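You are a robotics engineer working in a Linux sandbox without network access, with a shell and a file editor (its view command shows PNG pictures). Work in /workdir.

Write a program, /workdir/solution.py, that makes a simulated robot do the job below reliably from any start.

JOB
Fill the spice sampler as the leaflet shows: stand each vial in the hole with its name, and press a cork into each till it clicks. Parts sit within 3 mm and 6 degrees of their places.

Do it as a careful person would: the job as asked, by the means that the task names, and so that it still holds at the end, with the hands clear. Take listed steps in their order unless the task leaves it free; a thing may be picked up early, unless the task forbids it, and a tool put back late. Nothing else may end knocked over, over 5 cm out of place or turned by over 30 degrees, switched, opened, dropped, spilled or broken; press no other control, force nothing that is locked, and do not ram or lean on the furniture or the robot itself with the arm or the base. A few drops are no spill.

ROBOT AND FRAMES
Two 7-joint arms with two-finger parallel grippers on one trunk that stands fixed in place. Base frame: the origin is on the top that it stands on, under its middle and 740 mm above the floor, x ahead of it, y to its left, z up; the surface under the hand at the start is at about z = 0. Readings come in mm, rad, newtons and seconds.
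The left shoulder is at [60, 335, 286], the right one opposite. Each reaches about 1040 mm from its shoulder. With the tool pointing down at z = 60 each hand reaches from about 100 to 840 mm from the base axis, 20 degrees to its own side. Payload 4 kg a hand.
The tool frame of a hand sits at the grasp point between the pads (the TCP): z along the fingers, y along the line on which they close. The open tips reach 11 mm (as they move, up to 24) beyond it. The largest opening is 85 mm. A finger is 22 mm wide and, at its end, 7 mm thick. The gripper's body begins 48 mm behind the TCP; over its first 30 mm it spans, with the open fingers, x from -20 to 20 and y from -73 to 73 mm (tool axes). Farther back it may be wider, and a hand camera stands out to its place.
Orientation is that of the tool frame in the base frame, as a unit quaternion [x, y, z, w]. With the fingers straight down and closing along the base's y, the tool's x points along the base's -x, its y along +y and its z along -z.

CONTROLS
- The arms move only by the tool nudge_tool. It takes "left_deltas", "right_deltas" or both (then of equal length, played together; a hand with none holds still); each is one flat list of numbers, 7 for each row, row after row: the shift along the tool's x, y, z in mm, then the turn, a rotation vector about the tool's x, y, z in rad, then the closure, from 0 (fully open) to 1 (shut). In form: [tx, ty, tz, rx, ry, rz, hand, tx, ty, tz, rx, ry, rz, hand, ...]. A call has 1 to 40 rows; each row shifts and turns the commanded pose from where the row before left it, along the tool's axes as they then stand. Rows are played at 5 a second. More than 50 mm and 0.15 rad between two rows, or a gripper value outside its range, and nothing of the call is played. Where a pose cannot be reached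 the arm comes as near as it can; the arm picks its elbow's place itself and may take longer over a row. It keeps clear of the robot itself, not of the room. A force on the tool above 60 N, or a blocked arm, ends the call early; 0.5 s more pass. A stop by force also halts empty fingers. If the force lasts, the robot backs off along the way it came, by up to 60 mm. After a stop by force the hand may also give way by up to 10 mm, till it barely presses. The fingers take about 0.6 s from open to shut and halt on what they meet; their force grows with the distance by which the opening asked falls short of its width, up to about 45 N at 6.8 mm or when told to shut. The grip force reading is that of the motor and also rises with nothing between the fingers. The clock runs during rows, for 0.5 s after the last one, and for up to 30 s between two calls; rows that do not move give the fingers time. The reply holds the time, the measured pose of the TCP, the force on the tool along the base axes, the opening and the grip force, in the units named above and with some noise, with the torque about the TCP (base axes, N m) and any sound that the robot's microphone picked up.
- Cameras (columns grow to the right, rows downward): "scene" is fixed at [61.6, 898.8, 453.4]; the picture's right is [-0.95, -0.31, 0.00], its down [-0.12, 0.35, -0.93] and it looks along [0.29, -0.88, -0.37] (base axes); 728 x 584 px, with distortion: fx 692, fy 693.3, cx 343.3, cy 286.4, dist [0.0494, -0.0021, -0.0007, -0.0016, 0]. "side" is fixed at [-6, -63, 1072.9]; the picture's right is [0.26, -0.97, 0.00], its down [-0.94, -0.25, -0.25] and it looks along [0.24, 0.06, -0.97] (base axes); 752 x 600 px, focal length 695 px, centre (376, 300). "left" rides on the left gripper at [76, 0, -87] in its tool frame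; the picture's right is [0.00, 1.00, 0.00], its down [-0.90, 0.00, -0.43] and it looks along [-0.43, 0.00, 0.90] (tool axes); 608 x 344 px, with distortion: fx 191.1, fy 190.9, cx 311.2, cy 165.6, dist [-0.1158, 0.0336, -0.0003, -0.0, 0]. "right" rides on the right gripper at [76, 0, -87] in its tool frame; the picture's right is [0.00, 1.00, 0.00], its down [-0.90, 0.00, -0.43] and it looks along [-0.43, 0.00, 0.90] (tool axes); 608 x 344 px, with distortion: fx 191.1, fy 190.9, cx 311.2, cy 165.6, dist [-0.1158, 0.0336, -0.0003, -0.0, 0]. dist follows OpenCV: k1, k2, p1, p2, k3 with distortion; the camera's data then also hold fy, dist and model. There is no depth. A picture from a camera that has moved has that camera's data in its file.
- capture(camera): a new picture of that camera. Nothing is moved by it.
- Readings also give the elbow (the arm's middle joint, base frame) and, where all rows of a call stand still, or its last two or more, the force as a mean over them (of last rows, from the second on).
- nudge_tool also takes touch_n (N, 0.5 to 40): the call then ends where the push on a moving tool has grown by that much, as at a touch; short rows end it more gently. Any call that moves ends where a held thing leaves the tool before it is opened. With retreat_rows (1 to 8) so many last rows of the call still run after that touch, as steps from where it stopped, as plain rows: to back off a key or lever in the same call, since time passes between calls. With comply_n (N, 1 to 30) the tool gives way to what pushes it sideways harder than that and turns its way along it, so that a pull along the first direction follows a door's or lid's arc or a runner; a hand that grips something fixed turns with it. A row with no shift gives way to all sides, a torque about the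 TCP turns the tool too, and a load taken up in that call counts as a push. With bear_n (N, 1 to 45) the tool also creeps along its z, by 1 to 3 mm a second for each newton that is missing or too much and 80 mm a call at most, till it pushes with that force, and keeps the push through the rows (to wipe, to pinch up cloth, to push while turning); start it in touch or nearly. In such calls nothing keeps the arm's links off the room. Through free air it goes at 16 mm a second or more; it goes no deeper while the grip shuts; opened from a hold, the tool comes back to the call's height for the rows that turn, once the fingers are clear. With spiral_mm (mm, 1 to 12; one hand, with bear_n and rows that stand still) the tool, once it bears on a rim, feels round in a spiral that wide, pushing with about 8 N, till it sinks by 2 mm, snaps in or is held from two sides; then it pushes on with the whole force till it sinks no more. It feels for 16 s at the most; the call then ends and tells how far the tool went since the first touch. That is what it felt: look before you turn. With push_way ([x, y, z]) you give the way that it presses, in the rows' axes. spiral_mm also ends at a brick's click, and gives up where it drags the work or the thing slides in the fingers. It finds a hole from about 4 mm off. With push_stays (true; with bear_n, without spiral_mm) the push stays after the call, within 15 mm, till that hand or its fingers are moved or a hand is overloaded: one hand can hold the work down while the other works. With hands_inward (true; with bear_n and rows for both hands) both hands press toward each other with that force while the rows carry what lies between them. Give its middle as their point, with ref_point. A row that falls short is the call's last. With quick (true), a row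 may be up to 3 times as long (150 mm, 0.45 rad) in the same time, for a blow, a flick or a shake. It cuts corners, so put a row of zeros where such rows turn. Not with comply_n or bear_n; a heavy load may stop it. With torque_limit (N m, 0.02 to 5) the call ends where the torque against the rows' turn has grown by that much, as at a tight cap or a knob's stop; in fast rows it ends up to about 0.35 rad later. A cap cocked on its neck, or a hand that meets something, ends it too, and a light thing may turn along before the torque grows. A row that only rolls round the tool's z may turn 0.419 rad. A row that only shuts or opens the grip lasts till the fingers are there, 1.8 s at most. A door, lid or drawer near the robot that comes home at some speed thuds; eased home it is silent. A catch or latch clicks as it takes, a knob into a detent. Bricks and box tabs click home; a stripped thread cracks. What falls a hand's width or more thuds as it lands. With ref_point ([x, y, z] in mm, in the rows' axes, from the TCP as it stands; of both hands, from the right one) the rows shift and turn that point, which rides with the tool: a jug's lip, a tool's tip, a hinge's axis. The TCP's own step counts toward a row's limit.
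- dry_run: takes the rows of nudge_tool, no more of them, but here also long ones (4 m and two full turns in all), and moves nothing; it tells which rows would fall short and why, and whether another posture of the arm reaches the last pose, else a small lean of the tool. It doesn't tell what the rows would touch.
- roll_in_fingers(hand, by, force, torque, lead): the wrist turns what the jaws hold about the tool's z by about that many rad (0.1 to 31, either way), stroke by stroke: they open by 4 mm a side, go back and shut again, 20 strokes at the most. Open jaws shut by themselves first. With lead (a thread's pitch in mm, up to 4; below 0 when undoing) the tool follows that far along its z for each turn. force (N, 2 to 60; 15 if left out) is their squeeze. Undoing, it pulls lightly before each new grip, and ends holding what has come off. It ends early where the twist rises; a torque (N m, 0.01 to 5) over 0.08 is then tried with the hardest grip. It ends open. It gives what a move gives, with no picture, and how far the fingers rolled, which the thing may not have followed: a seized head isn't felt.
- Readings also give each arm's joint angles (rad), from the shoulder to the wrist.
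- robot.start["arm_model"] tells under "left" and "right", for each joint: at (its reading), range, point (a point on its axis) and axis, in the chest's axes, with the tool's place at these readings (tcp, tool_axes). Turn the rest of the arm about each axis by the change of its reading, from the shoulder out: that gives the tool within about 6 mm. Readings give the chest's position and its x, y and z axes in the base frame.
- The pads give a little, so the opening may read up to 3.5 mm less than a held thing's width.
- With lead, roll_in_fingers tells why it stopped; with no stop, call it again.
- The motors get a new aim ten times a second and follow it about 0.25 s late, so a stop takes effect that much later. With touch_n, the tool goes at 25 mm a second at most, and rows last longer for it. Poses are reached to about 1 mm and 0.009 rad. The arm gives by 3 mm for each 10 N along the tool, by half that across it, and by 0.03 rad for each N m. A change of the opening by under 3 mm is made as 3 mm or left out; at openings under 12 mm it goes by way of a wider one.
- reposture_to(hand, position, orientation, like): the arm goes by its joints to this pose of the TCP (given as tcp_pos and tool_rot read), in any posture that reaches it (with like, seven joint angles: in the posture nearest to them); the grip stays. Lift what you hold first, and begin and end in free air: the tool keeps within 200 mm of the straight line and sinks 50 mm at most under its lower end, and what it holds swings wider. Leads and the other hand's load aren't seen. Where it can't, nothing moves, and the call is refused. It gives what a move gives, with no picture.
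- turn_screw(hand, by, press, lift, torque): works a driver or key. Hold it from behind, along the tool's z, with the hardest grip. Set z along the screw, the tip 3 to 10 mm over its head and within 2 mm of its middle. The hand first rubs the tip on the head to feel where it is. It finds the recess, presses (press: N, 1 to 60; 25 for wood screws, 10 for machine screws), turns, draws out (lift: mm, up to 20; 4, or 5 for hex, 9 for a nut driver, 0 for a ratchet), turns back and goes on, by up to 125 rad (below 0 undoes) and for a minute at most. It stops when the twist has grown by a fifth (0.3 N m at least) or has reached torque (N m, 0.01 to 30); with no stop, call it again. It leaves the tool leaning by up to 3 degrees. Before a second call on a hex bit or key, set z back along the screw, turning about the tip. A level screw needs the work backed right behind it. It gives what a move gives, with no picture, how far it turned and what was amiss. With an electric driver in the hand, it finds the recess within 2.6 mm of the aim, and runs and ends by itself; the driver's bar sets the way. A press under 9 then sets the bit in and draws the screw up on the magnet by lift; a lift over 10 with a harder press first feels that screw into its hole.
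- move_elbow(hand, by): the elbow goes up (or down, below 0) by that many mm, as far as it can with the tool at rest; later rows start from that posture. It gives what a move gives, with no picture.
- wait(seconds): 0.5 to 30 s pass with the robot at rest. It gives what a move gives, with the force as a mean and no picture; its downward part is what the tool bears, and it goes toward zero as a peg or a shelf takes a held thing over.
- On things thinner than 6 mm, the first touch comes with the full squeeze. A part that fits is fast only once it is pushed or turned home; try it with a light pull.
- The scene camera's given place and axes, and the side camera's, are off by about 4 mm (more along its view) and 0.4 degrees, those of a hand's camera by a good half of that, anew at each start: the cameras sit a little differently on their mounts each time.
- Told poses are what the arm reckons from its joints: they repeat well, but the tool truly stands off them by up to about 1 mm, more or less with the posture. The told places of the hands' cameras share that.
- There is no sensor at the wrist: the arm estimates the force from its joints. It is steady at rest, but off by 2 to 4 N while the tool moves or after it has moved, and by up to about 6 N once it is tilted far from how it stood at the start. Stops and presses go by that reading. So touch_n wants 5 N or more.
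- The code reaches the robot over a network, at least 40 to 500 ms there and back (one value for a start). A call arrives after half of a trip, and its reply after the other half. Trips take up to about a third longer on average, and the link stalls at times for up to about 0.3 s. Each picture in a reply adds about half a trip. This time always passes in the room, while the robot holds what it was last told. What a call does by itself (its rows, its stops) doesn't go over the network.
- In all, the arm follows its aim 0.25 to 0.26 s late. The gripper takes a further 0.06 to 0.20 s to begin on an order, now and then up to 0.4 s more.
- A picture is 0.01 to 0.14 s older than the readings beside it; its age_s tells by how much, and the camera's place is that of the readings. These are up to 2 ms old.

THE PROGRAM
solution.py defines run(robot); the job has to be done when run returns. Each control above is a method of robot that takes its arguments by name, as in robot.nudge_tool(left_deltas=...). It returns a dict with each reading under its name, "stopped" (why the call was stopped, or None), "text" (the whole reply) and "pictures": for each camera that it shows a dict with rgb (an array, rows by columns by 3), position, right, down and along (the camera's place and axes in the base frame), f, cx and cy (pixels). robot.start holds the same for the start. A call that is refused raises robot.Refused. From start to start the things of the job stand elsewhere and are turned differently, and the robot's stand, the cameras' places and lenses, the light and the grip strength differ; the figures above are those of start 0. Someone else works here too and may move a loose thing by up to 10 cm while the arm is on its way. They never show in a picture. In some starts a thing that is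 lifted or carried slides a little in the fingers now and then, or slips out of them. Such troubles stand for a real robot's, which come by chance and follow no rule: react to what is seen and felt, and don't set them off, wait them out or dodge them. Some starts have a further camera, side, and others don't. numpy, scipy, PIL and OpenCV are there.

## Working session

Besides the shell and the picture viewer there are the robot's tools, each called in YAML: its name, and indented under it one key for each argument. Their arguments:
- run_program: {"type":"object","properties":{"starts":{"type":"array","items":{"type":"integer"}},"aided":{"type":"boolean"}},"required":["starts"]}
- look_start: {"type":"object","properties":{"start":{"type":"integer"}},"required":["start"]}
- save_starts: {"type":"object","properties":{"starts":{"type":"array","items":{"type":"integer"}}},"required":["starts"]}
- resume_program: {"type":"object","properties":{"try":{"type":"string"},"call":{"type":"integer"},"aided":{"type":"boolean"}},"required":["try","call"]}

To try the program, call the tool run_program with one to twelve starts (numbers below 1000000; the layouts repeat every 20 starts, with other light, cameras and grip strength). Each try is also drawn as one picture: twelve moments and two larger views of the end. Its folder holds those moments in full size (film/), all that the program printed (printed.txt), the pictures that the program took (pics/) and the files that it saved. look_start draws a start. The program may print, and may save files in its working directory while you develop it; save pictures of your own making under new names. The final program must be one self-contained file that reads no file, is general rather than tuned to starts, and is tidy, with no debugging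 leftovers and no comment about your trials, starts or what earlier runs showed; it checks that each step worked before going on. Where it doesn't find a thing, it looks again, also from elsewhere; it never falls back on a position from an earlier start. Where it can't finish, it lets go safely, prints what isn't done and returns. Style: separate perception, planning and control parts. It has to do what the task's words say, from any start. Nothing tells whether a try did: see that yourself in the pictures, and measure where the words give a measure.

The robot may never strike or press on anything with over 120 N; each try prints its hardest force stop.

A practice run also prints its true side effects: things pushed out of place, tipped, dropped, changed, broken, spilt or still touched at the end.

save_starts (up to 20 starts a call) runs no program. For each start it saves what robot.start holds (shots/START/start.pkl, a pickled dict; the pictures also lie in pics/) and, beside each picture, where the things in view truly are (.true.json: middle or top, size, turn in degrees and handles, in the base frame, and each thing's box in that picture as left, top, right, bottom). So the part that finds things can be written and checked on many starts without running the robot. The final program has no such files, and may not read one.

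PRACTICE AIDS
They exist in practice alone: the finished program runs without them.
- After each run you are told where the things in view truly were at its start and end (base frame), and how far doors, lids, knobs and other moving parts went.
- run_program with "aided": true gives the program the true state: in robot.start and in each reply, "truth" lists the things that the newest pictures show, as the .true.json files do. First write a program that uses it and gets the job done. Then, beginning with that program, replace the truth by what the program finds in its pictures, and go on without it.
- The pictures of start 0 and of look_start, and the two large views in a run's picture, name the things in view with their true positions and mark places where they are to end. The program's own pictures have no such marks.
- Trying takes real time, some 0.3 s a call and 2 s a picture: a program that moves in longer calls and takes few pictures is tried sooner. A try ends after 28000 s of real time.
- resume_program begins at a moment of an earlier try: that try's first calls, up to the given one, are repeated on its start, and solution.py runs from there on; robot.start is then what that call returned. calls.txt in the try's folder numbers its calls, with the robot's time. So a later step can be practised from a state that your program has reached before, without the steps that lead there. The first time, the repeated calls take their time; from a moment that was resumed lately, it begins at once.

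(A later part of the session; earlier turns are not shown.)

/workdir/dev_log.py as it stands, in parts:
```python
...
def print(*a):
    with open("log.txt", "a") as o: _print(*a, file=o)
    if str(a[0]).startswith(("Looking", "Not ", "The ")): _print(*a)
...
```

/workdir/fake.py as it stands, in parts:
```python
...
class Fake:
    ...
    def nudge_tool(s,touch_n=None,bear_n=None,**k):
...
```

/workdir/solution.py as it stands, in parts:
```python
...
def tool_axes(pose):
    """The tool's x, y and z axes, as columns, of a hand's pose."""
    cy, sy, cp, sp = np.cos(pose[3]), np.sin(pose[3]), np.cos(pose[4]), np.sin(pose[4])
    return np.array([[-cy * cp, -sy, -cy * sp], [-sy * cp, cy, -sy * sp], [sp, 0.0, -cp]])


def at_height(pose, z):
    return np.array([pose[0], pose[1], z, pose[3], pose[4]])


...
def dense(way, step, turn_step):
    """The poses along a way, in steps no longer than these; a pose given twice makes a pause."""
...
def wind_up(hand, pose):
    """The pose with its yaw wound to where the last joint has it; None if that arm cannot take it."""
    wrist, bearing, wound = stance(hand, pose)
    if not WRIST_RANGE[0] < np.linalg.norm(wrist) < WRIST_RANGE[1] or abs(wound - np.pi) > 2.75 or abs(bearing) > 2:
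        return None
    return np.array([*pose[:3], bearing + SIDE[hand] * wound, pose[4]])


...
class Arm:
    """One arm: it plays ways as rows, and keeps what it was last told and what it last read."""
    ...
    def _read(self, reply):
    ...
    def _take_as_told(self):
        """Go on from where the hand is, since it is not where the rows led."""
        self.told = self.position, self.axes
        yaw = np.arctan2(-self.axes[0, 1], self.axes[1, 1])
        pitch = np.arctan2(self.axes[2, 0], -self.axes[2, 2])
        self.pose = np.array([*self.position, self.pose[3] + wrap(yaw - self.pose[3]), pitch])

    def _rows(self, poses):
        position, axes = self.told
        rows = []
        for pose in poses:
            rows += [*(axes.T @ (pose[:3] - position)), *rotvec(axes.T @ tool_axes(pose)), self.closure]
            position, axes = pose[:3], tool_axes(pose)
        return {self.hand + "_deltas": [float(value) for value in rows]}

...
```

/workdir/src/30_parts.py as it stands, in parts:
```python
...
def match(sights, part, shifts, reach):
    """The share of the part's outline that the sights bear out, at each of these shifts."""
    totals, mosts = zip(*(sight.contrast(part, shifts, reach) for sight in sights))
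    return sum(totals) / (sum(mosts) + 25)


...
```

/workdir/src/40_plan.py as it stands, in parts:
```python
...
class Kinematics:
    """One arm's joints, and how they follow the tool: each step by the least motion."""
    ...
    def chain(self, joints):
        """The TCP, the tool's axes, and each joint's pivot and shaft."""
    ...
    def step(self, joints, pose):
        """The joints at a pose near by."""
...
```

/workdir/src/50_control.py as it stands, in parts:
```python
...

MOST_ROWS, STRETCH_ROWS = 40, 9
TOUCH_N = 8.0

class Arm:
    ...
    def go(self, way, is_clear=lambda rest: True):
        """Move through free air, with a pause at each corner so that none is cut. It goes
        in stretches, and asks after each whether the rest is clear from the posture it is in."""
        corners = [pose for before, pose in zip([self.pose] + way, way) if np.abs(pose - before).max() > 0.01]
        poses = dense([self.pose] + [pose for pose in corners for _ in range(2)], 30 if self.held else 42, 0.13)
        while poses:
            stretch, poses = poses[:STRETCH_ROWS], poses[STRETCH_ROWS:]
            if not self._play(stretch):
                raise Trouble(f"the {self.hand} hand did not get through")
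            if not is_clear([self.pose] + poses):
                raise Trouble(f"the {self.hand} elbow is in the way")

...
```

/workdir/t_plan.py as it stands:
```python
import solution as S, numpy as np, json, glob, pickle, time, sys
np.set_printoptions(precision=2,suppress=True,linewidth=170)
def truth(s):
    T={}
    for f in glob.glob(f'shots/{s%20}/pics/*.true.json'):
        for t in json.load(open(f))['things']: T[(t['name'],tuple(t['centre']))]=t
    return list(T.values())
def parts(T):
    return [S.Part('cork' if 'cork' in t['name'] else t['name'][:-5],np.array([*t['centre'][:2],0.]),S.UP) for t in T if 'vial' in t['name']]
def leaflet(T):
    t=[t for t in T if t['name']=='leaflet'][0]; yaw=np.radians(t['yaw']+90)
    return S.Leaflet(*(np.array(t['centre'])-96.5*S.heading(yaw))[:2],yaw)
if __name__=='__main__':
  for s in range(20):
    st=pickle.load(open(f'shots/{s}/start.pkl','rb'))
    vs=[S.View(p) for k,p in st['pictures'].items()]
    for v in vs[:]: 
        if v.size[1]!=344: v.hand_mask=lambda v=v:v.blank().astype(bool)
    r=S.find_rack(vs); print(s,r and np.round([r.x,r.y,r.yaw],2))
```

```bash
cd /workdir; for s in 24 26 27 28; do echo "== $s"; grep -v "^ " runs/015_start$s/printed.txt | head -20 | cut -c1-160; done; cat dev_drop.py
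```

```text
== 24
Looking again: the part slipped out of the fingers.
Looking again: DROP fennel.
Looking again: DROP cacao.
Looking again: the part slipped out of the fingers.
Looking again: the part slipped out of the fingers.
Looking again: DROP cork.
Looking again: DROP cork.
Looking again: DROP cork.
Looking again: the right elbow is in the way.
The sampler is filled and corked.
== 26
Looking again: DROP cardamom.
Looking again: DROP hibiscus.
Looking again: the right elbow is in the way.
Looking again: the right elbow is in the way.
Looking again: the cork is not where it was.
Looking again: DROP cork.
Looking again: DROP cork.
Looking again: DROP cork.
The sampler is filled and corked.
== 27
Looking again: DROP cacao.
Looking again: the left elbow is in the way.
Looking again: the part slipped out of the fingers.
Looking again: DROP chilli.
Looking again: DROP cork.
Looking again: DROP cork.
Looking again: DROP cork.
The sampler is filled and corked.
== 28
Looking again: the right elbow is in the way.
Looking again: DROP hibiscus.
Looking again: there is no way to take the cinnamon.
Looking again: there is no way to take the cinnamon.
Looking again: DROP chilli.
Looking again: DROP cork.
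Looking again: DROP cork.
Looking again: DROP cork.
The sampler is filled and corked.


# ---- dev: deliberate drops ----
_pick1 = Job.pick
_D2 = {}
def _pick_drop(self, arm, part, transfer, way):
    if not _D2:
        rng = _D2["rng"] = np.random.default_rng(int(abs(self.robot.start["left_tcp_pos"][0] * 10)))
        _D2["vials"] = set(rng.permutation(list(NAME_TINTS))[:2]); _D2["corks"] = set(rng.permutation(7)[:3] + 7); _D2["probe"] = {4, 10}
    n = len(self.scene.placed)
    ok = _pick1(self, arm, part, transfer, way)
    if ok and (part.name in _D2["vials"] or n in _D2["corks"]):
        _D2["vials"].discard(part.name); _D2["corks"].discard(n)
        p = arm.pose.copy(); p[2] -= _D2["rng"].uniform(10, 40)
        p[4] += np.radians(_D2["rng"].choice([4, 8]) if not part.is_cork else _D2["rng"].choice([10, 25, 40]))
        if wind_up(arm.hand, p) is not None and self.planner.follow(arm.hand, arm.joints, [arm.pose, p], Obstacles(self.scene)) is not None and Obstacles(self.scene).gap(p, hand_points(60)) > 5 and arm.can_go([arm.pose, p]): arm.go([p])
        arm.open_to(60)
        raise Trouble("DROP " + part.name)
    return ok
Job.pick = _pick_drop
_mo1 = Job.move_one
def _mo(self, name):
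    n = len(self.scene.placed)
    if _D2 and n in _D2["probe"] and PROBE:
        _D2["probe"].discard(n)
        for hole in range(HOLES):
            nm = "cork" if n > 7 else self.scene.rack.names[hole]
            print("PROBE", nm, hole, hole not in self.scene.empty_holes(nm), self.is_in_rack(nm, hole))
    return _mo1(self, name)
Job.move_one = _mo
PROBE = False
```

```bash
cd /workdir; cat > t_wall.py <<'E'
import re,sys,glob
for d in sorted(glob.glob('runs/01[345]*')):
    try: L=open(d+'/log.txt').read().split('\n')
    except: continue
    w=[float(m.group(1)) for l in L for m in [re.search(r'right_wall=(?:np.float64\()?(-?[\d.]+)',l)] if m]
    if not w: continue
    rows=[]
    for i,l in enumerate(L):
        m=re.match(r'\s+t=(\d+) n\d+ r (\S+) \[(.*?)\] e\[(.*?)\]',l)
        if m: rows.append((eval(m.group(4))[1]-w[-1],m.group(1),m.group(2),m.group(3),i+1))
    rows.sort()
    print(d,w[-1],[(int(r[0]),r[1],r[4]) for r in rows[:5]])
E
python3 t_wall.py
```

```text
runs/013_start21 -500.0 [(120, '224', 92), (120, '492', 204), (126, '558', 236), (126, '72', 24), (130, '114', 50)]
runs/013_start22 -600.0 [(106, '938', 469), (128, '939', 471), (149, '0', 2), (159, '5', 5), (206, '161', 84)]
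runs/013_start23 -644.0 [(113, '0', 2), (127, '6', 5), (196, '1539', 617), (196, '1542', 619), (225, '76', 25)]
runs/013_start29 -652.0 [(188, '1512', 637), (229, '1488', 629), (234, '903', 375), (234, '991', 406), (235, '69', 25)]
runs/013_start31 -544.0 [(167, '86', 24), (175, '100', 32), (175, '138', 49), (180, '173', 64), (185, '635', 249)]
runs/013_start33 -548.0 [(63, '225', 93), (69, '227', 95), (88, '1358', 585), (146, '1380', 596), (148, '1369', 590)]
runs/013_start34 -648.0 [(99, '1394', 635), (99, '1396', 636), (105, '1392', 634), (141, '1299', 595), (150, '1397', 637)]
runs/013_start35 -692.0 [(168, '496', 203), (191, '281', 112), (191, '293', 116), (195, '290', 114), (196, '287', 113)]
runs/015_start20 -548.0 [(64, '1766', 951), (115, '1324', 718), (132, '1298', 699), (147, '1259', 681), (159, '1244', 671)]
runs/015_start24 -696.0 [(95, '1842', 868), (95, '1844', 869), (101, '1839', 867), (139, '1845', 870), (143, '1834', 866)]
runs/015_start25 -692.0 [(220, '1086', 608), (220, '1087', 609), (241, '1080', 607), (241, '1089', 610), (243, '1078', 604)]
runs/015_start26 -544.0 [(80, '569', 295), (88, '571', 297), (90, '1216', 650), (99, '1206', 645), (103, '1499', 796)]
runs/015_start27 -648.0 [(139, '926', 507), (139, '927', 508), (150, '928', 510), (160, '1052', 580), (160, '1053', 581)]
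runs/015_start28 -596.0 [(194, '76', 35), (194, '93', 43), (218, '131', 62), (224, '767', 385), (227, '75', 34)]
runs/015_start32 -704.0 [(119, '1136', 571), (149, '1137', 573), (159, '1133', 570), (288, '941', 477), (288, '942', 479)]
runs/015_start33 -548.0 [(129, '369', 175), (146, '173', 80), (164, '141', 61), (166, '107', 44), (166, '89', 36)]
```

```bash
cd /workdir; cat t_elbow.py | head -60; cat dev_kin.py | head -40; ls runs | head -80 | tr '\n' ' '
```

```text
import pickle,numpy as np, solution as S
np.set_printoptions(precision=2,suppress=True,linewidth=200)
s=pickle.load(open('shots/0/start.pkl','rb'))
K=S.Kinematics(s['arm_model']['right'],s['chest position'])
q=np.array([-0.21, 0.24, 0.09, 2.17, -0.04, 0.73, -0.34])
R=np.radians
tcp,ax,_,_=K.chain(q); print(tcp, np.degrees(np.arctan2(-ax[0,1],ax[1,1])))
way=[np.array([358.5,-414.8,150,R(-217.7),0]),np.array([356,-401,149,R(-180),R(-45)]),np.array([355,-401,28,R(-180),R(-45)]),np.array([355,-401,152,R(-180),R(-45)]),np.array([355,-401,234,R(-180),R(-45)]),np.array([336.3,-413,234,R(-105),R(45)]),np.array([336.8,-412,27,R(-105),R(45)])]
for a,b in zip(way,way[1:]):
    for p in S.dense([a,b],20,0.1): q=K.step(q,p)
    P=K.chain(q)[2]; print(b[:3],q,'elbow',P[3],'wrist',P[5])


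import json
def run(robot):
    job = Job(robot)
    for arm in job.arms.values():
        job.reset_posture(arm)
    arm = job.arms["left"]; K = job.planner.kinematics["left"]
    rng = np.random.default_rng(int(abs(robot.start["left_tcp_pos"][0] * 10)))
    out = open("kin.jsonl", "w"); n = 0; seg = 0
    while n < 900:
        goal = np.array([rng.uniform(130, 400), rng.uniform(-250, 550), rng.uniform(150, 230), rng.uniform(0, 7), np.radians(rng.choice([0, 0, 30, -30, 45, -45, 45, -45]))])
        goal = wind_up("left", goal)
        if goal is None or Obstacles(job.scene).gap(goal, hand_points(85)) < 10: continue
        poses = dense([arm.pose, goal], 42, 0.13)
        if min(Obstacles(job.scene).gap(p, hand_points(85)) for p in poses) < 10: continue
        qs = list(itertools.accumulate(poses, K.step, initial=arm.joints))
        if min(K.slacks(q).min() for q in qs) < np.radians(3.5):
            if rng.random() < 0.1: job.reset_posture(arm)
            continue
        txt = robot.dry_run(**arm._rows(dense([arm.pose, goal], 200, 0.7)))
        seg += 1
        if seg == 1: print(txt.keys(), txt["text"])
        out.write(json.dumps(dict(seg=seg, dry=txt["text"][:400])) + "\n")
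        if "fall short" in txt["text"]: continue
        for p in poses:
            q0 = arm.joints
            r = robot.nudge_tool(**arm._rows([p])); arm._read(r); arm.pose, arm.told = p, (p[:3], tool_axes(p)); n += 1
            out.write(json.dumps(dict(seg=seg, t=r["time_s"], q0=q0.tolist(), q1=arm.joints.tolist(), pose=p.tolist(), tcp=arm.position.tolist(), e=list(r["left_elbow"]), stop=r["stopped"])) + "\n")
            if r["stopped"] or np.linalg.norm(arm.position - p[:3]) > 25:
                arm._take_as_told(); job.reset_posture(arm); break
        if job.planner.is_cramped("left", arm.joints) and rng.random() < 0.5: job.reset_posture(arm)
    out.close()
002_start0 003_start0 004_start0 005_start0 006_start0 007_start0 007_start8 008_start1 008_start11 008_start14 008_start16 008_start18 008_start2 008_start3 008_start4 008_start5 008_start6 008_start7 008_start9 009_start10 009_start12 009_start13 009_start15 009_start17 009_start19 010_start20 010_start21 010_start22 010_start23 010_start24 010_start25 010_start26 010_start27 010_start28 010_start29 010_start30 010_start31 011_start21 011_start29 011_start31 011_start32 011_start33 011_start34 011_start35 011_start36 012_start32 013_start21 013_start22 013_start23 013_start29 013_start31 013_start33 013_start34 013_start35 014_start2 014_start3 015_start20 015_start24 015_start25 015_start26 015_start27 015_start28 015_start32 015_start33 
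```

```bash
cd /workdir; ls runs/015_start20; grep -n "176[0-9]\.\|175[0-9]\." runs/015_start20/calls.txt | cut -c1-200 | tail -22
```

```text
calls.txt
film
film.png
log.txt
looks.jsonl
pics
printed.txt
solution.py
1335:1335 1750.9 s nudge_tool
1336:1336 1752.3 s nudge_tool
1337:1337 1752.4 s capture
1338:1338 1752.5 s dry_run
1339:1339 1754.9 s nudge_tool
1340:1340 1756.0 s nudge_tool
1341:1341 1756.1 s capture
1342:1342 1756.2 s dry_run
1343:1343 1758.6 s nudge_tool
1344:1344 1759.8 s nudge_tool
1345:1345 1759.8 s capture
1346:1346 1760.6 s dry_run
1347:1347 1763.1 s nudge_tool
1348:1348 1765.5 s nudge_tool
1349:1349 1765.5 s dry_run
```

```bash
cd /workdir; cat > dev_t.py <<'E'


def run(robot):
    import pickle
    st = robot.start
    print([k for k in st])
    arm = Arm.__new__(Arm); arm.robot, arm.hand, arm.closure, arm.held, arm.clicks = robot, "right", 1.0, None, 0
    arm.pose = np.array([0, 0, 0, -3.8, 0.0]); arm._read(st); arm._take_as_told()
    print(arm.pose, arm.joints.tolist(), st["right_elbow"])
    goal = wind_up("right", np.array([420.0, -433, 340, -np.pi / 2, 0]))
    print(goal)
    way = [at_height(arm.pose, 152), goal]
    poses = dense([arm.pose] + [p for p in way for _ in range(2)], 42, 0.13)
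    for p in poses:
        r = robot.nudge_tool(**arm._rows([p])); arm._read(r); arm.pose, arm.told = p, (p[:3], tool_axes(p))
        print(np.round(p, 2).tolist(), arm.joints.tolist(), r["right_elbow"])
E
sh build.sh dev_t.py; cat build.sh; tail -3 solution.py
```

```text
#!/bin/sh
# usage: build.sh [extra dev files]
cat src/[0-9]*.py "$@" > solution.py
    for p in poses:
        r = robot.nudge_tool(**arm._rows([p])); arm._read(r); arm.pose, arm.told = p, (p[:3], tool_axes(p))
        print(np.round(p, 2).tolist(), arm.joints.tolist(), r["right_elbow"])
```

resume_program:
  try: "015_start20"
  call: 1345

```text
start 20: the program ran to its end; ended at 1778 s after 21 calls; force stops 0; side effects: none; picture: runs/016_start20/film.png
truly, at the start (base frame, mm): fennel vial middle [419.0, 153.0, 44.0], turned -19.0 degrees; cardamom vial middle [242.0, 405.0, 44.0], turned 4.0 degrees; cacao vial middle [514.0, 433.0, 44.0], turned -49.0 degrees; hibiscus vial middle [432.0, 74.0, 44.0], turned 126.0 degrees; cinnamon vial middle [265.0, 106.0, 44.0], turned -144.0 degrees; chilli vial middle [471.0, 340.0, 44.0], turned 154.0 degrees; pea flower vial middle [394.0, 221.0, 44.0], turned -98.0 degrees; vial cork middle [432.0, -248.0, 13.0], turned -80.0 degrees; vial cork middle [575.0, -195.0, 13.0], turned -153.0 degrees; vial cork middle [214.0, -205.0, 13.0], turned 141.0 degrees; vial cork middle [465.0, -358.0, 13.0], turned -173.0 degrees; vial cork middle [393.0, -31.0, 13.0], turned 167.0 degrees; vial cork middle [391.0, -348.0, 13.0], turned 58.0 degrees; vial cork middle [213.0, -369.0, 13.0], turned 49.0 degrees; leaflet middle [635.0, 75.0, 133.0], turned -86.0 degrees; lemongrass canister middle [682.0, -360.0, 72.0], turned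 -95.0 degrees
truly, at the end (base frame, mm): fennel vial middle [335.0, 204.0, 52.0], turned -178.0 degrees; cardamom vial middle [334.0, 156.0, 52.0], turned -26.0 degrees; cacao vial middle [335.0, 108.0, 52.0], turned -33.0 degrees; hibiscus vial middle [335.0, 60.0, 52.0], turned 126.0 degrees; cinnamon vial middle [335.0, 12.0, 52.0], turned 80.0 degrees; chilli vial middle [335.0, -36.0, 52.0], turned 139.0 degrees; pea flower vial middle [334.0, -84.0, 52.0], turned -90.0 degrees; vial cork middle [334.0, 156.0, 97.0], turned -80.0 degrees; vial cork middle [335.0, 108.0, 97.0], turned -153.0 degrees; vial cork middle [191.0, -72.0, 16.0], turned -45.0 degrees; vial cork middle [335.0, 60.0, 97.0], turned -170.0 degrees; vial cork middle [335.0, 204.0, 97.0], turned 123.0 degrees; vial cork middle [335.0, 12.0, 97.0], turned 38.0 degrees; vial cork middle [335.0, -36.0, 97.0], turned 152.0 degrees; chamomile canister middle [677.0, -470.0, 72.0], turned -78.0 degrees; lemongrass canister middle [682.0, -360.0, 72.0], turned -95.0 degrees
e+01  1.49800000e+02 -3.80343088e+00
  6.49649098e-04] [1.457, 0.206, 0.508, 2.25, -0.148, 0.719, -1.51] [76.0, -241.8, 696.8]
[ 420.         -433.          340.           -1.57079633    0.        ]
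[207.9, -84.7, 152.0, -3.8, 0.0] [1.461, 0.201, 0.508, 2.246, -0.143, 0.728, -1.513] [76.0, -244.1, 697.8]
[207.9, -84.7, 152.0, -3.8, 0.0] [1.461, 0.201, 0.508, 2.246, -0.143, 0.728, -1.513] [76.0, -244.1, 696.8]
[219.68, -104.05, 162.44, -3.68, 0.0] [1.4, 0.152, 0.51, 2.255, -0.106, 0.759, -1.354] [77.0, -265.0, 701.0]
[231.47, -123.4, 172.89, -3.56, 0.0] [1.344, 0.105, 0.517, 2.257, -0.072, 0.794, -1.192] [76.9, -285.0, 703.7]
[243.25, -142.75, 183.33, -3.43, 0.0] [1.29, 0.063, 0.531, 2.255, -0.042, 0.831, -1.019] [74.1, -302.9, 706.0]
[255.03, -162.1, 193.78, -3.31, 0.0] [1.241, 0.028, 0.55, 2.246, -0.016, 0.869, -0.843] [71.1, -318.0, 706.0]
[266.82, -181.45, 204.22, -3.18, 0.0] [1.194, 0.002, 0.579, 2.227, 0.003, 0.916, -0.654] [67.0, -329.1, 706.9]
[278.6, -200.8, 214.67, -3.06, 0.0] [1.152, -0.024, 0.611, 2.208, 0.024, 0.956, -0.468] [63.3, -339.1, 707.0]
[290.38, -220.15, 225.11, -2.94, 0.0] [1.115, -0.045, 0.649, 2.183, 0.04, 0.995, -0.279] [59.0, -346.9, 706.0]
[302.17, -239.5, 235.56, -2.81, 0.0] [1.08, -0.061, 0.693, 2.152, 0.051, 1.033, -0.077] [55.8, -351.8, 706.0]
[313.95, -258.85, 246.0, -2.69, 0.0] [1.049, -0.066, 0.742, 2.114, 0.054, 1.077, 0.126] [55.2, -354.0, 706.0]
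[325.73, -278.2, 256.44, -2.56, 0.0] [1.124, -0.077, 0.883, 2.079, 0.072, 1.112, 0.304] [55.2, -358.0, 706.0]
[337.52, -297.55, 266.89, -2.44, 0.0] [1.18, -0.08, 1.007, 2.035, 0.08, 1.148, 0.497] [57.1, -359.9, 705.9]
[349.3, -316.9, 277.33, -2.32, 0.0] [1.269, -0.075, 1.169, 1.984, 0.08, 1.189, 0.703] [60.9, -357.0, 706.1]
[361.08, -336.25, 287.78, -2.19, 0.0] [1.25, -0.04, 1.255, 1.936, 0.044, 1.216, 0.946] [66.1, -342.9, 706.0]
[372.87, -355.6, 298.22, -2.07, 0.0] [1.203, 0.016, 1.323, 1.883, -0.012, 1.248, 1.201] [74.0, -321.9, 705.9]
[384.65, -374.95, 308.67, -1.94, 0.0] [1.082, 0.093, 1.337, 1.824, -0.091, 1.292, 1.477] [90.0, -295.0, 703.8]
[396.43, -394.3, 319.11, -1.82, 0.0] [0.892, 0.136, 1.232, 1.758, -0.129, 1.335, 1.695] [107.1, -287.2, 702.0]
[408.22, -413.65, 329.56, -1.69, 0.0] [0.712, 0.18, 1.136, 1.681, -0.164, 1.386, 1.901] [126.9, -284.0, 699.0]
[420.0, -433.0, 340.0, -1.57, 0.0] [0.574, 0.213, 1.058, 1.607, -0.183, 1.428, 2.07] [144.1, -286.1, 696.1]
[420.0, -433.0, 340.0, -1.57, 0.0] [0.574, 0.213, 1.058, 1.607, -0.183, 1.428, 2.07] [144.1, -286.1, 696.1]
```

```bash
cd /workdir; head -c 900 runs/016_start20/printed.txt; echo; python3 - <<'E'
import re
p='src/50_control.py'; s=open(p).read()
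s=s.replace('''MOST_ROWS, STRETCH_ROWS = 40, 9
''','''MOST_ROWS, STRETCH_ROWS, WARY_ROWS = 40, 9, 3
''')
s=s.replace('''        in stretches, and asks after each whether the rest is clear from the posture it is in."""''','''        in stretches, and asks after each whether the rest is clear from the posture it is in.
        They are short while the upper arm is twisted, since the elbow may then swing to either side."""''')
s=s.replace('''            stretch, poses = poses[:STRETCH_ROWS], poses[STRETCH_ROWS:]
''','''            rows = WARY_ROWS if abs(self.joints[2]) > 0.6 else STRETCH_ROWS
            stretch, poses = poses[:rows], poses[rows:]
''')
open(p,'w').write(s)
E
cat > dev_t.py <<'E'


def run(robot):
    import pickle
    st = robot.start
    arm = Arm.__new__(Arm); arm.robot, arm.hand, arm.closure, arm.held, arm.clicks = robot, "right", 1.0, None, 0
    arm.pose = np.array([0, 0, 0, -3.8, 0.0]); arm._read(st); arm._take_as_told()
    K = Kinematics(st["arm_model"]["right"], st["chest position"])
    goal = wind_up("right", np.array([420.0, -433, 340, -np.pi / 2, 0]))
    def chk(rest):
        q = arm.joints
        for p in dense(rest, 40, 0.2): q = K.step(q, p)
        print(arm.position.round().tolist(), arm.joints.tolist(), K.chain(arm.joints)[2][3].round().tolist(), "->", K.chain(q)[2][3].round().tolist())
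        return True
    chk([arm.pose, goal])
    arm.go([goal], chk)
E
sh build.sh dev_t.py
```

```text
['stopped', 'text', 'time_s', 'left_tcp_pos', 'left_tool_rot', 'left_contact_force', 'left_wrist_torque', 'left_width', 'left_grip_force', 'left_joint angles', 'left_elbow', 'right_tcp_pos', 'right_tool_rot', 'right_contact_force', 'right_wrist_torque', 'right_width', 'right_grip_force', 'right_joint angles', 'right_elbow', 'chest position', 'chest axes', 'taken', 'pictures', 'arm_model']
[ 2.07900000e+02 -8.47000000e+01  1.49800000e+02 -3.80343088e+00
  6.49649098e-04] [1.457, 0.206, 0.508, 2.25, -0.148, 0.719, -1.51] [76.0, -241.8, 696.8]
[ 420.         -433.          340.           -1.57079633    0.        ]
[207.9, -84.7, 152.0, -3.8, 0.0] [1.461, 0.201, 0.508, 2.246, -0.143, 0.728, -1.513] [76.0, -244.1, 697.8]
[207.9, -84.7, 152.0, -3.8, 0.0] [1.461, 0.201, 0.508, 2.246, -0.143, 0.728, -1.513] [76.0, -244.1, 696.8]
[219.68, -104.05, 162.44, -3.68, 0.0] [1.4, 0.152, 0.51, 2.255, -0.
```

resume_program:
  try: "015_start20"
  call: 1345

```text
start 20: the program ran to its end; ended at 1767 s after 5 calls; force stops 0; side effects: none; picture: runs/017_start20/film.png
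truly, at the start (base frame, mm): fennel vial middle [419.0, 153.0, 44.0], turned -19.0 degrees; cardamom vial middle [242.0, 405.0, 44.0], turned 4.0 degrees; cacao vial middle [514.0, 433.0, 44.0], turned -49.0 degrees; hibiscus vial middle [432.0, 74.0, 44.0], turned 126.0 degrees; cinnamon vial middle [265.0, 106.0, 44.0], turned -144.0 degrees; chilli vial middle [471.0, 340.0, 44.0], turned 154.0 degrees; pea flower vial middle [394.0, 221.0, 44.0], turned -98.0 degrees; vial cork middle [432.0, -248.0, 13.0], turned -80.0 degrees; vial cork middle [575.0, -195.0, 13.0], turned -153.0 degrees; vial cork middle [214.0, -205.0, 13.0], turned 141.0 degrees; vial cork middle [465.0, -358.0, 13.0], turned -173.0 degrees; vial cork middle [393.0, -31.0, 13.0], turned 167.0 degrees; vial cork middle [391.0, -348.0, 13.0], turned 58.0 degrees; vial cork middle [213.0, -369.0, 13.0], turned 49.0 degrees; leaflet middle [635.0, 75.0, 133.0], turned -86.0 degrees; lemongrass canister middle [682.0, -360.0, 72.0], turned -95.0 degrees
truly, at the end (base frame, mm): fennel vial middle [335.0, 204.0, 52.0], turned -178.0 degrees; cardamom vial middle [334.0, 156.0, 52.0], turned -26.0 degrees; cacao vial middle [335.0, 108.0, 52.0], turned -33.0 degrees; hibiscus vial middle [335.0, 60.0, 52.0], turned 126.0 degrees; cinnamon vial middle [335.0, 12.0, 52.0], turned 80.0 degrees; chilli vial middle [335.0, -36.0, 52.0], turned 139.0 degrees; pea flower vial middle [334.0, -84.0, 52.0], turned -90.0 degrees; vial cork middle [334.0, 156.0, 97.0], turned -80.0 degrees; vial cork middle [335.0, 108.0, 97.0], turned -153.0 degrees; vial cork middle [191.0, -72.0, 16.0], turned -45.0 degrees; vial cork middle [335.0, 60.0, 97.0], turned -170.0 degrees; vial cork middle [335.0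, 204.0, 97.0], turned 123.0 degrees; vial cork middle [335.0, 12.0, 97.0], turned 38.0 degrees; vial cork middle [335.0, -36.0, 97.0], turned 152.0 degrees; chamomile canister middle [677.0, -470.0, 72.0], turned -78.0 degrees; lemongrass canister middle [682.0, -360.0, 72.0], turned -95.0 degrees
[208.0, -85.0, 150.0] [1.457, 0.206, 0.508, 2.25, -0.148, 0.719, -1.51] [76.0, -242.0, 697.0] -> [148.0, -281.0, 694.0]
[314.0, -258.0, 246.0] [1.038, -0.061, 0.731, 2.117, 0.054, 1.072, 0.126] [55.0, -352.0, 706.0] -> [146.0, -286.0, 695.0]
[350.0, -316.0, 278.0] [1.244, -0.07, 1.152, 1.99, 0.077, 1.18, 0.709] [61.0, -355.0, 706.0] -> [156.0, -267.0, 691.0]
[386.0, -374.0, 309.0] [1.047, 0.106, 1.316, 1.817, -0.105, 1.299, 1.494] [94.0, -291.0, 703.0] -> [155.0, -269.0, 691.0]
[421.0, -432.0, 340.0] [0.531, 0.204, 1.002, 1.607, -0.171, 1.422, 2.063] [142.0, -291.0, 697.0] -> [143.0, -291.0, 696.0]
[421.0, -431.0, 340.0] [0.538, 0.202, 1.004, 1.609, -0.169, 1.421, 2.058] [141.0, -291.0, 697.0] -> [141.0, -291.0, 697.0]
```

```bash
cd /workdir; cat src/10_view.py
```

```text
# ======================================================================================
# Perception
# ======================================================================================

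class View:
    """One picture with its camera. The correction (a shift in mm and a turn in mrad, both in
    the camera's axes) makes up for how the camera sits on its mount."""

    def __init__(self, picture, correction=np.zeros(6), opening=85.0):
        self.rgb = np.asarray(picture["rgb"], np.float32)
        self.size = np.array(self.rgb.shape[1::-1])
        self.focal = np.array([picture["f"], picture.get("fy", picture["f"])], float)
        self.centre = np.array([picture["cx"], picture["cy"]], float)
        self.dist = np.asarray(picture.get("dist", np.zeros(5)), float)
        self.told_position = np.asarray(picture["position"], float)
        self.told_axes = np.array([picture["right"], picture["down"], picture["along"]], float)
        self.opening = opening
        self.position, self.axes = self._placed(correction)

    def _placed(self, correction):
        tilt = cv2.Rodrigues(np.asarray(correction[3:], float) / 1000)[0]
        return self.told_position + correction[:3] @ self.told_axes, tilt.T @ self.told_axes

    def corrected(self, correction):
        view = copy.copy(self)
        view.position, view.axes = self._placed(correction)
        return view

    def project(self, points):
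        local = (np.asarray(points, float) - self.position) @ self.axes.T
        depth = np.maximum(local[..., 2], 1.0)
        x, y = np.clip(local[..., 0] / depth, -5, 5), np.clip(local[..., 1] / depth, -5, 5)
        k1, k2, p1, p2, k3 = self.dist
        r2 = np.minimum(x * x + y * y, 6.0)
        gain = 1 + r2 * (k1 + r2 * (k2 + r2 * k3))
        bent = np.stack([x * gain + 2 * p1 * x * y + p2 * (r2 + 2 * x * x),
                         y * gain + 2 * p2 * x * y + p1 * (r2 + 2 * y * y)], axis=-1)
        return self.centre + self.focal * bent

    def inside(self, pixels, margin=2):
        return np.all((pixels >= margin) & (pixels < self.size - margin), axis=-1)

    def sample(self, pixels, image=None):
        image = self.rgb if image is None else image
        grid = np.asarray(pixels, np.float32).reshape(-1, pixels.shape[-2], 2)
        values = cv2.remap(image, grid, None, cv2.INTER_LINEAR, borderMode=cv2.BORDER_REPLICATE)
        return values.reshape(pixels.shape[:-1] + image.shape[2:])

    def paint(self, mask, points, grow=0):
        """Mark the picture of the convex body with these corners."""
        pairs = np.array(list(itertools.combinations(points, 2))) if len(points) <= 8 else None
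        if pairs is not None:
            steps = np.linspace(0, 1, 9)[:, None, None]
            points = (pairs[:, 0] * (1 - steps) + pairs[:, 1] * steps).reshape(-1, 3)
        ahead = (points - self.position) @ self.axes[2] > 5
        if ahead.sum() > 2:
            hull = cv2.convexHull(np.round(self.project(points[ahead])).astype(np.int32))
            cv2.fillConvexPoly(mask, hull, 1)
            if grow:
                cv2.polylines(mask, [hull], True, 1, 2 * grow)
        return mask

    def blank(self):
        return np.zeros(self.rgb.shape[:2], np.uint8)

    def hand_mask(self):
        """The pixels that the camera's own gripper covers."""
        mask = self.blank()
        x_axis = 0.904 * -self.told_axes[1] + 0.428 * -self.told_axes[2]
        z_axis = 0.428 * -self.told_axes[1] + 0.904 * self.told_axes[2]
        axes = np.column_stack([x_axis, self.told_axes[0], z_axis])
        origin = self.told_position - axes @ CAMERA_IN_TOOL
        for low, high in finger_boxes(self.opening):
            self.paint(mask, origin + box_corners(low, high) @ axes.T, grow=1)
        return mask.astype(bool)


def tint_of(rgb):
    """Colour apart from brightness, as a complex number: its angle is the hue, its size the saturation."""
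    red, green, blue = np.moveaxis(np.log(rgb + 10), -1, 0)
    return (red - green) / np.sqrt(2) + 1j * (red + green - 2 * blue) / np.sqrt(6)


def level_grid(x_span, y_span, z, step):
    x, y = np.meshgrid(np.arange(*x_span, step), np.arange(*y_span, step), indexing="ij")
    return np.stack([x, y, np.full_like(x, z)], axis=-1)


def mosaic(views, grid):
    """The colour that the views show at the grid's points; the nearer view counts more."""
    total, weight = np.zeros(grid.shape), np.zeros(grid.shape[:-1])
    for view in views:
        pixels = view.project(grid)
        seen = view.inside(pixels) & (view.sample(pixels, view.hand_mask().astype(np.float32)) < 0.01)
        share = seen * (300 / np.linalg.norm(grid - view.position, axis=-1)) ** 8
        total += share[..., None] * view.sample(pixels)
        weight += share
    return (total / np.maximum(weight, 1e-12)[..., None]).astype(np.float32), weight > 0


def find_edges(view, image, points, outward, reach):
    """Look for a rise of the image's value across each model point, within reach pixels of it.

    Returns the pixels found, the directions across the edges and the rises."""
    pixels = view.project(points)
    across = unit(view.project(points + 0.1 * outward) - pixels)
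    along = unit(view.project(points + 0.1 * np.cross(UP, outward)) - pixels)
    across = unit(across - along * np.sum(across * along, axis=-1, keepdims=True))
    steps = np.arange(-reach - 1, reach + 1.01, 0.5)
    profile = view.sample(pixels[:, None] + steps[:, None] * across[:, None], image)
    rise = profile[:, 3:] + profile[:, 2:-1] - profile[:, 1:-2] - profile[:, :-3]
    best = rise[:, 1:-1].argmax(axis=1) + 1
    before, peak, after = (rise[np.arange(len(rise)), best + k] for k in (-1, 0, 1))
    shift = steps[best] + 0.75 + 0.25 * (before - after) / np.minimum(before - 2 * peak + after, -1e-6)
    valid = (peak >= before) & (peak >= after) & view.inside(pixels, reach + 2)
    return pixels + np.where(valid, shift, 0)[:, None] * across, across, peak * valid


# ---- The rack ------------------------------------------------------------------------

def rack_outline():
    """Points on the rims of the holes and of the labels, each with its outward direction."""
    angles = np.arange(24) * np.pi / 12
    ring = np.column_stack([np.cos(angles), np.sin(angles)])
    holes = [(HOLE_RADIUS * d + [0, Rack.hole_y(i)], d) for i in range(HOLES) for d in ring]
    labels = []
    for y in Rack.hole_y(np.arange(HOLES)):
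        for side, x in zip((-1, 1), LABEL_SPAN_X):
            labels += [((x, y + along), (side, 0)) for along in np.linspace(-15, 15, 6)]
            labels += [((np.mean(LABEL_SPAN_X) + along, y + side * LABEL_HALF_WIDTH), (0, side))
                       for along in np.linspace(-6, 6, 4)]
    return np.array(holes, float), np.array(labels, float)


def rack_edges(view, rack, reach, hidden):
    """The rack's rims in a view: their places on the rack, their pixels, and the directions across."""
    found = []
    for outline, image in zip(rack_outline(), (view.rgb[..., 0], view.rgb.min(axis=2))):
        points = rack.to_base(outline[:, 0])
        outward = rack.to_base(outline[:, 0] + outline[:, 1]) - points
        pixels, across, rise = find_edges(view, np.ascontiguousarray(image), points, outward, reach)
        good = (rise > 14) & (view.sample(pixels, hidden.astype(np.float32)) < 0.01)
        good &= unit(view.position - points)[:, 2] > 0.45
        found.append((outline[good, 0], pixels[good], across[good]))
    return [np.vstack(column) for column in zip(*found)]


def edge_misses(view, rack, edges, z=RACK_TOP):
    places, pixels, across = edges
    return np.sum((view.project(rack.to_base(places, z)) - pixels) * across, axis=1)


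def find_rack(views):
    """Search the table for the row of dark holes with the labels beside it; None if it is not there."""
    step = 3.0
    grid = level_grid((40, 600), (-520, 520), RACK_TOP, step)
    colour, seen = mosaic(views, grid)
    logs = np.log(colour + 12)
    radius = np.hypot(*np.meshgrid(*[np.arange(-8, 9) * step] * 2))
    disc, ring = radius < 12, (radius > 17.5) & (radius < 23)
    dark = cv2.filter2D(logs[..., 0], -1, ring / ring.sum() - disc / disc.sum())
    whole = cv2.erode(seen.astype(np.uint8), np.ones((15, 15), np.uint8))
    holes = np.clip(dark, -0.3, 0.7) * whole
    patchy = cv2.blur(logs ** 2, (15, 15)) - cv2.blur(logs, (15, 15)) ** 2
    labels = np.minimum(np.sqrt(np.maximum(patchy[..., 1:].sum(axis=2), 0)), 0.6) * whole

    best = (-np.inf, None)
    for yaw in np.radians(np.arange(-180, 180, 2.0)):
        score = 0
        for image, x in ((holes, 0.0), (labels, np.mean(LABEL_SPAN_X))):
            for dx, dy, _ in Rack(0, 0, yaw).to_base([(x, Rack.hole_y(i)) for i in range(HOLES)]) / step:
                score = score + np.roll(image, (-round(dx), -round(dy)), axis=(0, 1))
        cell = np.unravel_index(score.argmax(), score.shape)
        best = max(best, (score[cell], Rack(*grid[cell][:2], yaw)), key=lambda entry: entry[0])
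    return best[1] if best[0] > 0.7 * HOLES else None


def calibrate(views, rack, correction):
    """Fit the rack's place and one hand camera's correction to several views of the rack.

    Returns both, and the share of the rims that were found where they should be."""
    state = np.concatenate([[rack.x, rack.y, rack.yaw], correction])
    hidden = [view.hand_mask() for view in views]
    for reach in (7, 5, 3, 2, 1.5):
        edges = [rack_edges(view.corrected(state[3:]), Rack(*state[:3]), reach, mask)
                 for view, mask in zip(views, hidden)]

        def misses(s):
            fits = [edge_misses(view.corrected(s[3:]), Rack(*s[:3]), e) for view, e in zip(views, edges)]
            return np.concatenate(fits + [s[3:] / 12])

        fit = least_squares(misses, state, loss="cauchy", f_scale=0.25 * reach, x_scale="jac")
        state = fit.x
    share = np.sum(np.abs(fit.fun) < 0.6) / (len(views) * sum(map(len, rack_outline())))
    return replace(rack, x=state[0], y=state[1], yaw=state[2]), state[3:], share


def refit_rack(view, rack, hidden):
    """The rack as this very view shows it: it takes up the small errors of the arm's own reckoning."""
    state = np.array([rack.x, rack.y, rack.yaw])
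    for reach in (3, 1.5):
        edges = rack_edges(view, Rack(*state), reach, hidden)
        if len(edges[0]) < 30:
            return rack

        def misses(s):
            return np.append(edge_misses(view, Rack(*s), edges), (s[2] - rack.yaw) * 500)

        state = least_squares(misses, state, loss="cauchy", f_scale=0.4, x_scale="jac").x
    if np.hypot(state[0] - rack.x, state[1] - rack.y) > 3:
        return rack
    return replace(rack, x=state[0], y=state[1], yaw=state[2])


def read_labels(views, rack):
    """The name beside each hole, told by its label's colour."""
    spots = np.array(list(itertools.product((-8.5, -7.5, 7.5, 8.5), np.linspace(-18, 18, 13))))
    margins = np.array([(x, y) for x in (LABEL_SPAN_X[0] - 1, LABEL_SPAN_X[1] + 1) for y in range(-150, 151, 6)])
    places = np.array([spots + [np.mean(LABEL_SPAN_X), Rack.hole_y(i)] for i in range(HOLES)])
    colours = np.median(mosaic(views, rack.to_base(places))[0], axis=1)
    white = np.percentile(mosaic(views, rack.to_base(margins)[None])[0][0], 80, axis=0)
    seen = tint_of(colours) - tint_of(white)
    printed = np.array([size * np.exp(1j * np.radians(hue)) for hue, size in NAME_TINTS.values()])
    gap = np.log(seen[:, None] / printed)
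    _, order = linear_sum_assignment((0.3 * gap.real) ** 2 + gap.imag ** 2)
    return tuple(list(NAME_TINTS)[k] for k in order)
```

```bash
cd /workdir; cat src/30_parts.py
```

```text
# ---- The vials and the corks ---------------------------------------------------------

# What a part shows: stretches of it (surface, radius, span). The cork's rims are rounded off.
VIAL_PIECES = (("band", VIAL_RADIUS, (29.8, 54.2)), ("spice", 12.2, (5.0, 71.0)))
CORK_PIECES = (("cork", 15.6, (14.0, 24.0)), ("cork", 11.2, (0.5, 18.0)))
CORK_TILT = np.arctan2(CORK_RADIUS - PLUG_RADIUS, PLUG_LENGTH)    # as it lies on both rims
LEAST_MATCH = {True: 0.28, False: 0.2}                            # for a cork, for a vial
SURE_MATCH = 0.33


def likeness(tint, hue, saturation):
    """How much of each pixel has that colour, the rest being grey (0 to 1)."""
    turned = tint * np.exp(-1j * np.radians(hue)) / saturation
    strength = np.clip(turned.real * 1.25 - 0.1, 0, 1) * np.clip(3.5 - 1.65 * turned.real, 0, 1)
    play = 0.07 if abs(hue) < 100 else 0.2    # only the warm hues lie close together
    spread = 0.035 / saturation + play * np.abs(turned.real)
    return (strength * np.exp(-0.5 * (turned.imag / spread) ** 2)).astype(np.float32)


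def cylinder_outline(part, radius, span, eye, solid):
    """The outline of a stretch of a part as the eye sees it; of a sleeve, that of its near side."""
    height = (eye - part.foot) @ part.axis
    aside = eye - part.point(height)
    front = unit(aside)
    across = np.array([front, np.cross(part.axis, front)])
    edge = np.arccos(min(1.0, radius / (np.linalg.norm(aside) + 1e-9)))
    arcs = []
    for end, way in zip(span, (-1, 1)):
        face_seen = solid and way * (height - end) > 0
        angles = np.linspace(2 * np.pi - edge, edge, 17) if face_seen else np.linspace(-edge, edge, 13)
        arcs.append((part.point(end) + radius * np.column_stack([np.cos(angles), np.sin(angles)]) @ across)[::-way])
    shares = np.arange(5.0, span[1] - span[0], 5.0)[:, None] / (span[1] - span[0])
    return np.vstack([arcs[0], arcs[0][-1] + shares * (arcs[1][0] - arcs[0][-1]),
                      arcs[1], arcs[1][-1] + shares * (arcs[0][0] - arcs[1][-1])])


class Sight:
    """A view made ready for finding parts: what it can see, and what each pixel looks like."""

    def __init__(self, view, scene):
        self.view = view
        self.hand = view.hand_mask().astype(np.float32)
        columns = [[(*shoulder[:2], z) + COLUMN_RADIUS * heading(angle) for angle in np.arange(8) * np.pi / 4
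                    for z in (0, shoulder[2])] for shoulder in SHOULDERS.values()]
        self.screens = [ConvexHull(corners).equations for corners in columns + [body for body, _ in scene.bulky()]]
        smooth = cv2.GaussianBlur(view.rgb, (0, 0), 0.7)
        table = scene.room.table(15.0).reshape(-1, 3)
        table = table[self.sees(table)]
        grey = np.median(view.sample(view.project(table), smooth), axis=0) if len(table) else np.ones(3)
        self.tint = (tint_of(smooth) - tint_of(grey)).astype(np.complex64)
        self.dark = -np.log(smooth.mean(axis=2) + 10)
        self.images = {}                  # by surface, for the name last asked for

    def sees(self, points):
        """Which of these points are in the picture, with neither the hand nor a bulky thing before them."""
        view = self.view
        pixels = view.project(points)
        seen = view.inside(pixels, 3) & (view.sample(pixels, self.hand) < 0.01)
        seen &= unit(points - view.position) @ view.axes[2] > 0.4
        for planes in self.screens:
            start = planes[:, :3] @ view.position + planes[:, 3]
            fall = (view.position - points[seen]) @ planes[:, :3].T + 1e-9
            enters = np.where(fall > 0, start / fall, 0).max(axis=-1)
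            seen[seen] = enters >= np.minimum(np.where(fall < 0, start / fall, 1).min(axis=-1), 0.97)
        return seen

    def image(self, surface, name):
        """How much each pixel looks like that surface of a part."""
        if (surface, name) not in self.images:
            self.images = {key: image for key, image in self.images.items() if key[1] == name}
            if surface == "spice":
                hue, saturation = SPICE_TINTS[name]
                along = np.clip((self.tint * np.exp(-1j * np.radians(hue))).real, 0, 1.2 * saturation)
                image = (0.5 * along / max(saturation, 0.2) + self.dark).astype(np.float32)
            else:
                image = likeness(self.tint, *(CORK_TINT if surface == "cork" else NAME_TINTS[name]))
            self.images[surface, name] = image
        return self.images[surface, name]

    def outlines(self, part):
        """For each piece of the part: its surface, points along its outline, and their outward
        directions and lengths in the picture. Where a cork's pieces overlap there is no outline."""
        pieces = []
        for surface, radius, span in CORK_PIECES if part.is_cork else VIAL_PIECES:
            corners = cylinder_outline(part, radius, span, self.view.position, solid=surface != "band")
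            pixels = self.view.project(corners)
            sides = np.roll(pixels, -1, axis=0) - pixels
            outward = unit(sides[:, ::-1] * (1, -1)) * np.sign(cv2.contourArea(pixels.astype(np.float32), True))
            points = (corners + np.roll(corners, -1, axis=0)) / 2
            pieces.append((surface, points, outward, np.linalg.norm(sides, axis=1), pixels + sides / 2))
        for (surface, points, outward, lengths, pixels), other in zip(pieces, pieces[::-1]):
            if part.is_cork:
                lengths = lengths * (np.einsum("nmk,mk->nm", pixels[:, None] - other[4], other[2]).max(axis=1) > 0.3)
            yield surface, points, outward, lengths

    def contrast(self, part, shifts, reach):
        """How well the part's outline divides its colours from those round it, at each of these shifts.

        Returns the contrast summed along the outline, and the most that it could be."""
        total, most = np.zeros(len(shifts)), 0.0
        ray = part.middle - self.view.position
        step = max(1.3, reach * self.view.focal[0] / np.linalg.norm(ray))
        worth = 1.0 if part.is_cork else min(1.0, 4 * (1 - (unit(ray) @ part.axis) ** 2))    # a band shows from aside
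        for surface, points, outward, lengths in self.outlines(part):
            lengths = worth * lengths * self.sees(points)
            pixels = self.view.project(points + shifts[:, None])
            inner, outer = self.view.sample(
                np.stack([pixels - step * outward, pixels + step * outward]), self.image(surface, part.name))
            best = 0.45 if surface == "spice" else 1.0
            total += np.clip(inner - outer, -0.5, best) @ lengths
            most += best * lengths.sum()
        return total, most


def match(sights, part, shifts, reach):
    """The share of the part's outline that the sights bear out, at each of these shifts."""
    totals, mosts = zip(*(sight.contrast(part, shifts, reach) for sight in sights))
    return sum(totals) / (sum(mosts) + 25)


def fit_part(sights, part, steps):
    """Shift the part, and swing it if it lies, to where it matches best; in ever finer steps."""
    ticks = np.array(list(itertools.product(range(-2, 3), range(-2, 3), [0])))
    for step in steps:
        tried = [part]
        if part.lying and step < 4:
            tried += [part.placed_at(part.middle, turn(UP, way * 0.06 * step) @ part.axis) for way in (-1, 1)]
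        found = []
        for one in tried:
            scores = match(sights, one, step * ticks, 0.8 * step)
            found.append(replace(one, foot=one.foot + step * ticks[scores.argmax()], score=scores.max()))
        part = max(found, key=lambda one: one.score)
    return part


def sights_of(point, sights):
    """The few sights that show a place best."""
    near = point + np.vstack([np.eye(3), -np.eye(3)[:2]]) * 12
    showing = [sight for sight in sights if sight.sees(near).sum() > 1]
    return sorted(showing, key=lambda sight: np.linalg.norm(sight.view.position - point))[:6]


def resting_at(name, spot, lying):
    """A part at that spot of the table in all ways that it can stand, or else lie or lean."""
    axes = [UP, -UP]
    if lying:
        tilts = (0.0, CORK_TILT) if name == "cork" else np.radians((0, 20, 40, 60))
        axes = [np.cos(tilt) * heading(yaw) + np.sin(tilt) * UP for tilt in tilts for yaw in np.arange(12) * np.pi / 6]
    return [Part(name, spot, UP).placed_at(spot, axis).on_table() for axis in axes]


def belief(part):
    """A part's match, with credit for the ways in which vials mostly rest."""
    return part.score * (1.0 if part.is_cork else 1.15 if part.upright else 1.05 if abs(part.axis[2]) < 0.1 else 1.0)


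def best_fit(sights, parts):
    """Of these guesses at one part, the one that fits the sights best, fitted."""
    sights = sights_of(parts[0].middle, sights)
    if not sights:
        return replace(parts[0], score=0.0)
    for steps, kept in (((4,), 8), ((3, 2), 3), ((1, 0.5, 0.25), 1)):
        parts = sorted((fit_part(sights, part, steps) for part in parts), key=belief)[-kept:]
    return parts[0]


def likely_spots(sights, scene, z, counts):
    """For each name, up to so many spots at that height where the sights agree on its colours."""
    grid = scene.room.table(4.0, z)
    votes, weight = {name: np.zeros(grid.shape[:2]) for name in counts}, np.full(grid.shape[:2], 0.05)
    for sight in sights:
        view, bulky = sight.view, sight.view.blank()
        for corners, _ in scene.bulky():
            view.paint(bulky, corners, grow=1)
        pixels = view.project(grid)
        nearness = (250 / np.linalg.norm(grid - view.position, axis=-1)) ** 4
        share = sight.sees(grid) * (view.sample(pixels, bulky) == 0) * nearness
        weight += share
        tint = view.sample(pixels, np.dstack([sight.tint.real, sight.tint.imag])) @ (1, 1j)
        for name in counts:
            if name == "cork":
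                votes[name] += share * likeness(tint, *CORK_TINT)
            else:
                votes[name] += share * np.maximum(likeness(tint, *NAME_TINTS[name]),
                                                  0.6 * likeness(tint, *SPICE_TINTS[name]))
    for name, count in counts.items():
        vote = cv2.GaussianBlur(votes[name] / weight, (0, 0), 2.0)
        for _ in range(count):
            if vote.max() > 0.1:
                spot = grid.reshape(-1, 3)[vote.argmax()]
                vote[np.linalg.norm(grid - spot, axis=-1) < 26] = 0
                yield name, spot


def overlap(one, other):
    """Whether two parts would take up the same room."""
    a, b = (np.linspace(part.point(10), part.point(part.length - 10), 8) for part in (one, other))
    return np.linalg.norm(a[:, None] - b[None], axis=-1).min() < 19


def is_possible(part):
    return part.score > 0.6 * LEAST_MATCH[part.is_cork]


def is_credible(part):
    return part.score > LEAST_MATCH[part.is_cork]


def part_guesses(sights, scene):
    """Fitted parts at all likely places on the table, of the kinds that the rack still lacks."""
    names = [name for name in NAME_TINTS if scene.empty_holes(name)]
    guesses = [best_fit(sights, resting_at(name, spot, lying=False))
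               for name, spot in likely_spots(sights, scene, 45.0, dict.fromkeys(names, 6))]
    unsure = [name for name in names if not any(part.name == name and part.score > SURE_MATCH for part in guesses)]
    for name, spot in likely_spots(sights, scene, 18.0, {"cork": 3 * HOLES, **dict.fromkeys(unsure, 4)}):
        standing = resting_at(name, spot, lying=False) if name == "cork" else []
        guesses.append(best_fit(sights, standing + resting_at(name, spot, lying=True)))
    return [part for part in guesses if part.middle[1] < scene.room.left_edge - 10]


def find_parts(views, scene):
    """The parts on the table; those with a low score want a closer look."""
    guesses = filter(is_possible, part_guesses([Sight(view, scene) for view in views], scene))
    parts = []
    for part in sorted(guesses, key=belief, reverse=True):
        wanted = sum(other.name == part.name for other in parts) < len(scene.empty_holes(part.name))
        if wanted and not any(overlap(part, other) for other in parts):
            parts.append(part)
    return parts


def refit_part(views, part, scene, any_way=False):
    """The part as these views show it, near where it was thought to be; None if it is not there."""
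    sights = [Sight(view, scene) for view in views]
    seen = best_fit(sights, [part])
    if part.bottom < HOLE_FLOOR / 2:
        guesses = resting_at(part.name, seen.middle, lying=False)
        if part.is_cork or any_way:
            guesses += resting_at(part.name, seen.middle, lying=True)
        other = best_fit(sights, guesses)
        if is_credible(other) and belief(other) > belief(seen) * (1.0 if any_way else 1.25):
            seen = other
    return seen if is_possible(seen) else None


def covered(view, parts):
    """The pixels that the hand or one of these parts covers."""
    mask = view.hand_mask().astype(np.uint8)
    for part in parts:
        view.paint(mask, part.surface(), grow=2)
    return mask.astype(bool)
```

```bash
cd /workdir; for f in 10_view 20_room 40_plan 50_control; do sed -i '1i\\' src/$f.py; done; sh build.sh; python3 - <<'E'
import re
s=open('/workdir/solution.py').read()
L=s.split('\n')
for i,l in enumerate(L):
    if re.match(r'# (----|=====)',l) and not L[i-1].startswith('#'):
        k=0
        while L[i-1-k]=='':k+=1
        print(i+1,k,l[:30], L[i+1][:20] if '===' in l else '')
print(max(map(len,L)), len(L), 'open(' in s, 'truth' in s)
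E
python3 -c "import solution"; export OMP_NUM_THREADS=1; timeout 500 python3 fake.py 0.1 3 0 5 2>&1 | tail -8
```

```text
276 2 # ---- The robot's shape ----- 
316 3 # ============================ # Perception
434 2 # ---- The rack -------------- 
544 2 # ---- The room -------------- 
610 2 # ---- The vials and the corks 
863 2 # ============================ # Planning
1294 2 # ============================ # Control
1419 2 # ============================ # The job
120 1852 False False
0 placed 14 picks 19 drops 2 resets 2 sim 629 cpu 8 drags 0 
5 placed 14 picks 14 drops 0 resets 3 sim 448 cpu 4 drags 0 
```

```bash
cd /workdir; sed -i '1d' src/10_view.py; sh build.sh; sed -n 310,318p solution.py; cp solution.py final_a.py
```

```text
                ((-16, half + 10, -100), (16, max(half + 31, 68), tip - 42))]
    mirrored = [((a[0], -b[1], a[2]), (b[0], -a[1], b[2])) for a, b in one_side]
    return one_side + mirrored + [((-20, -42, -100), (20, 42, -56))]


# ======================================================================================
# Perception
# ======================================================================================
```

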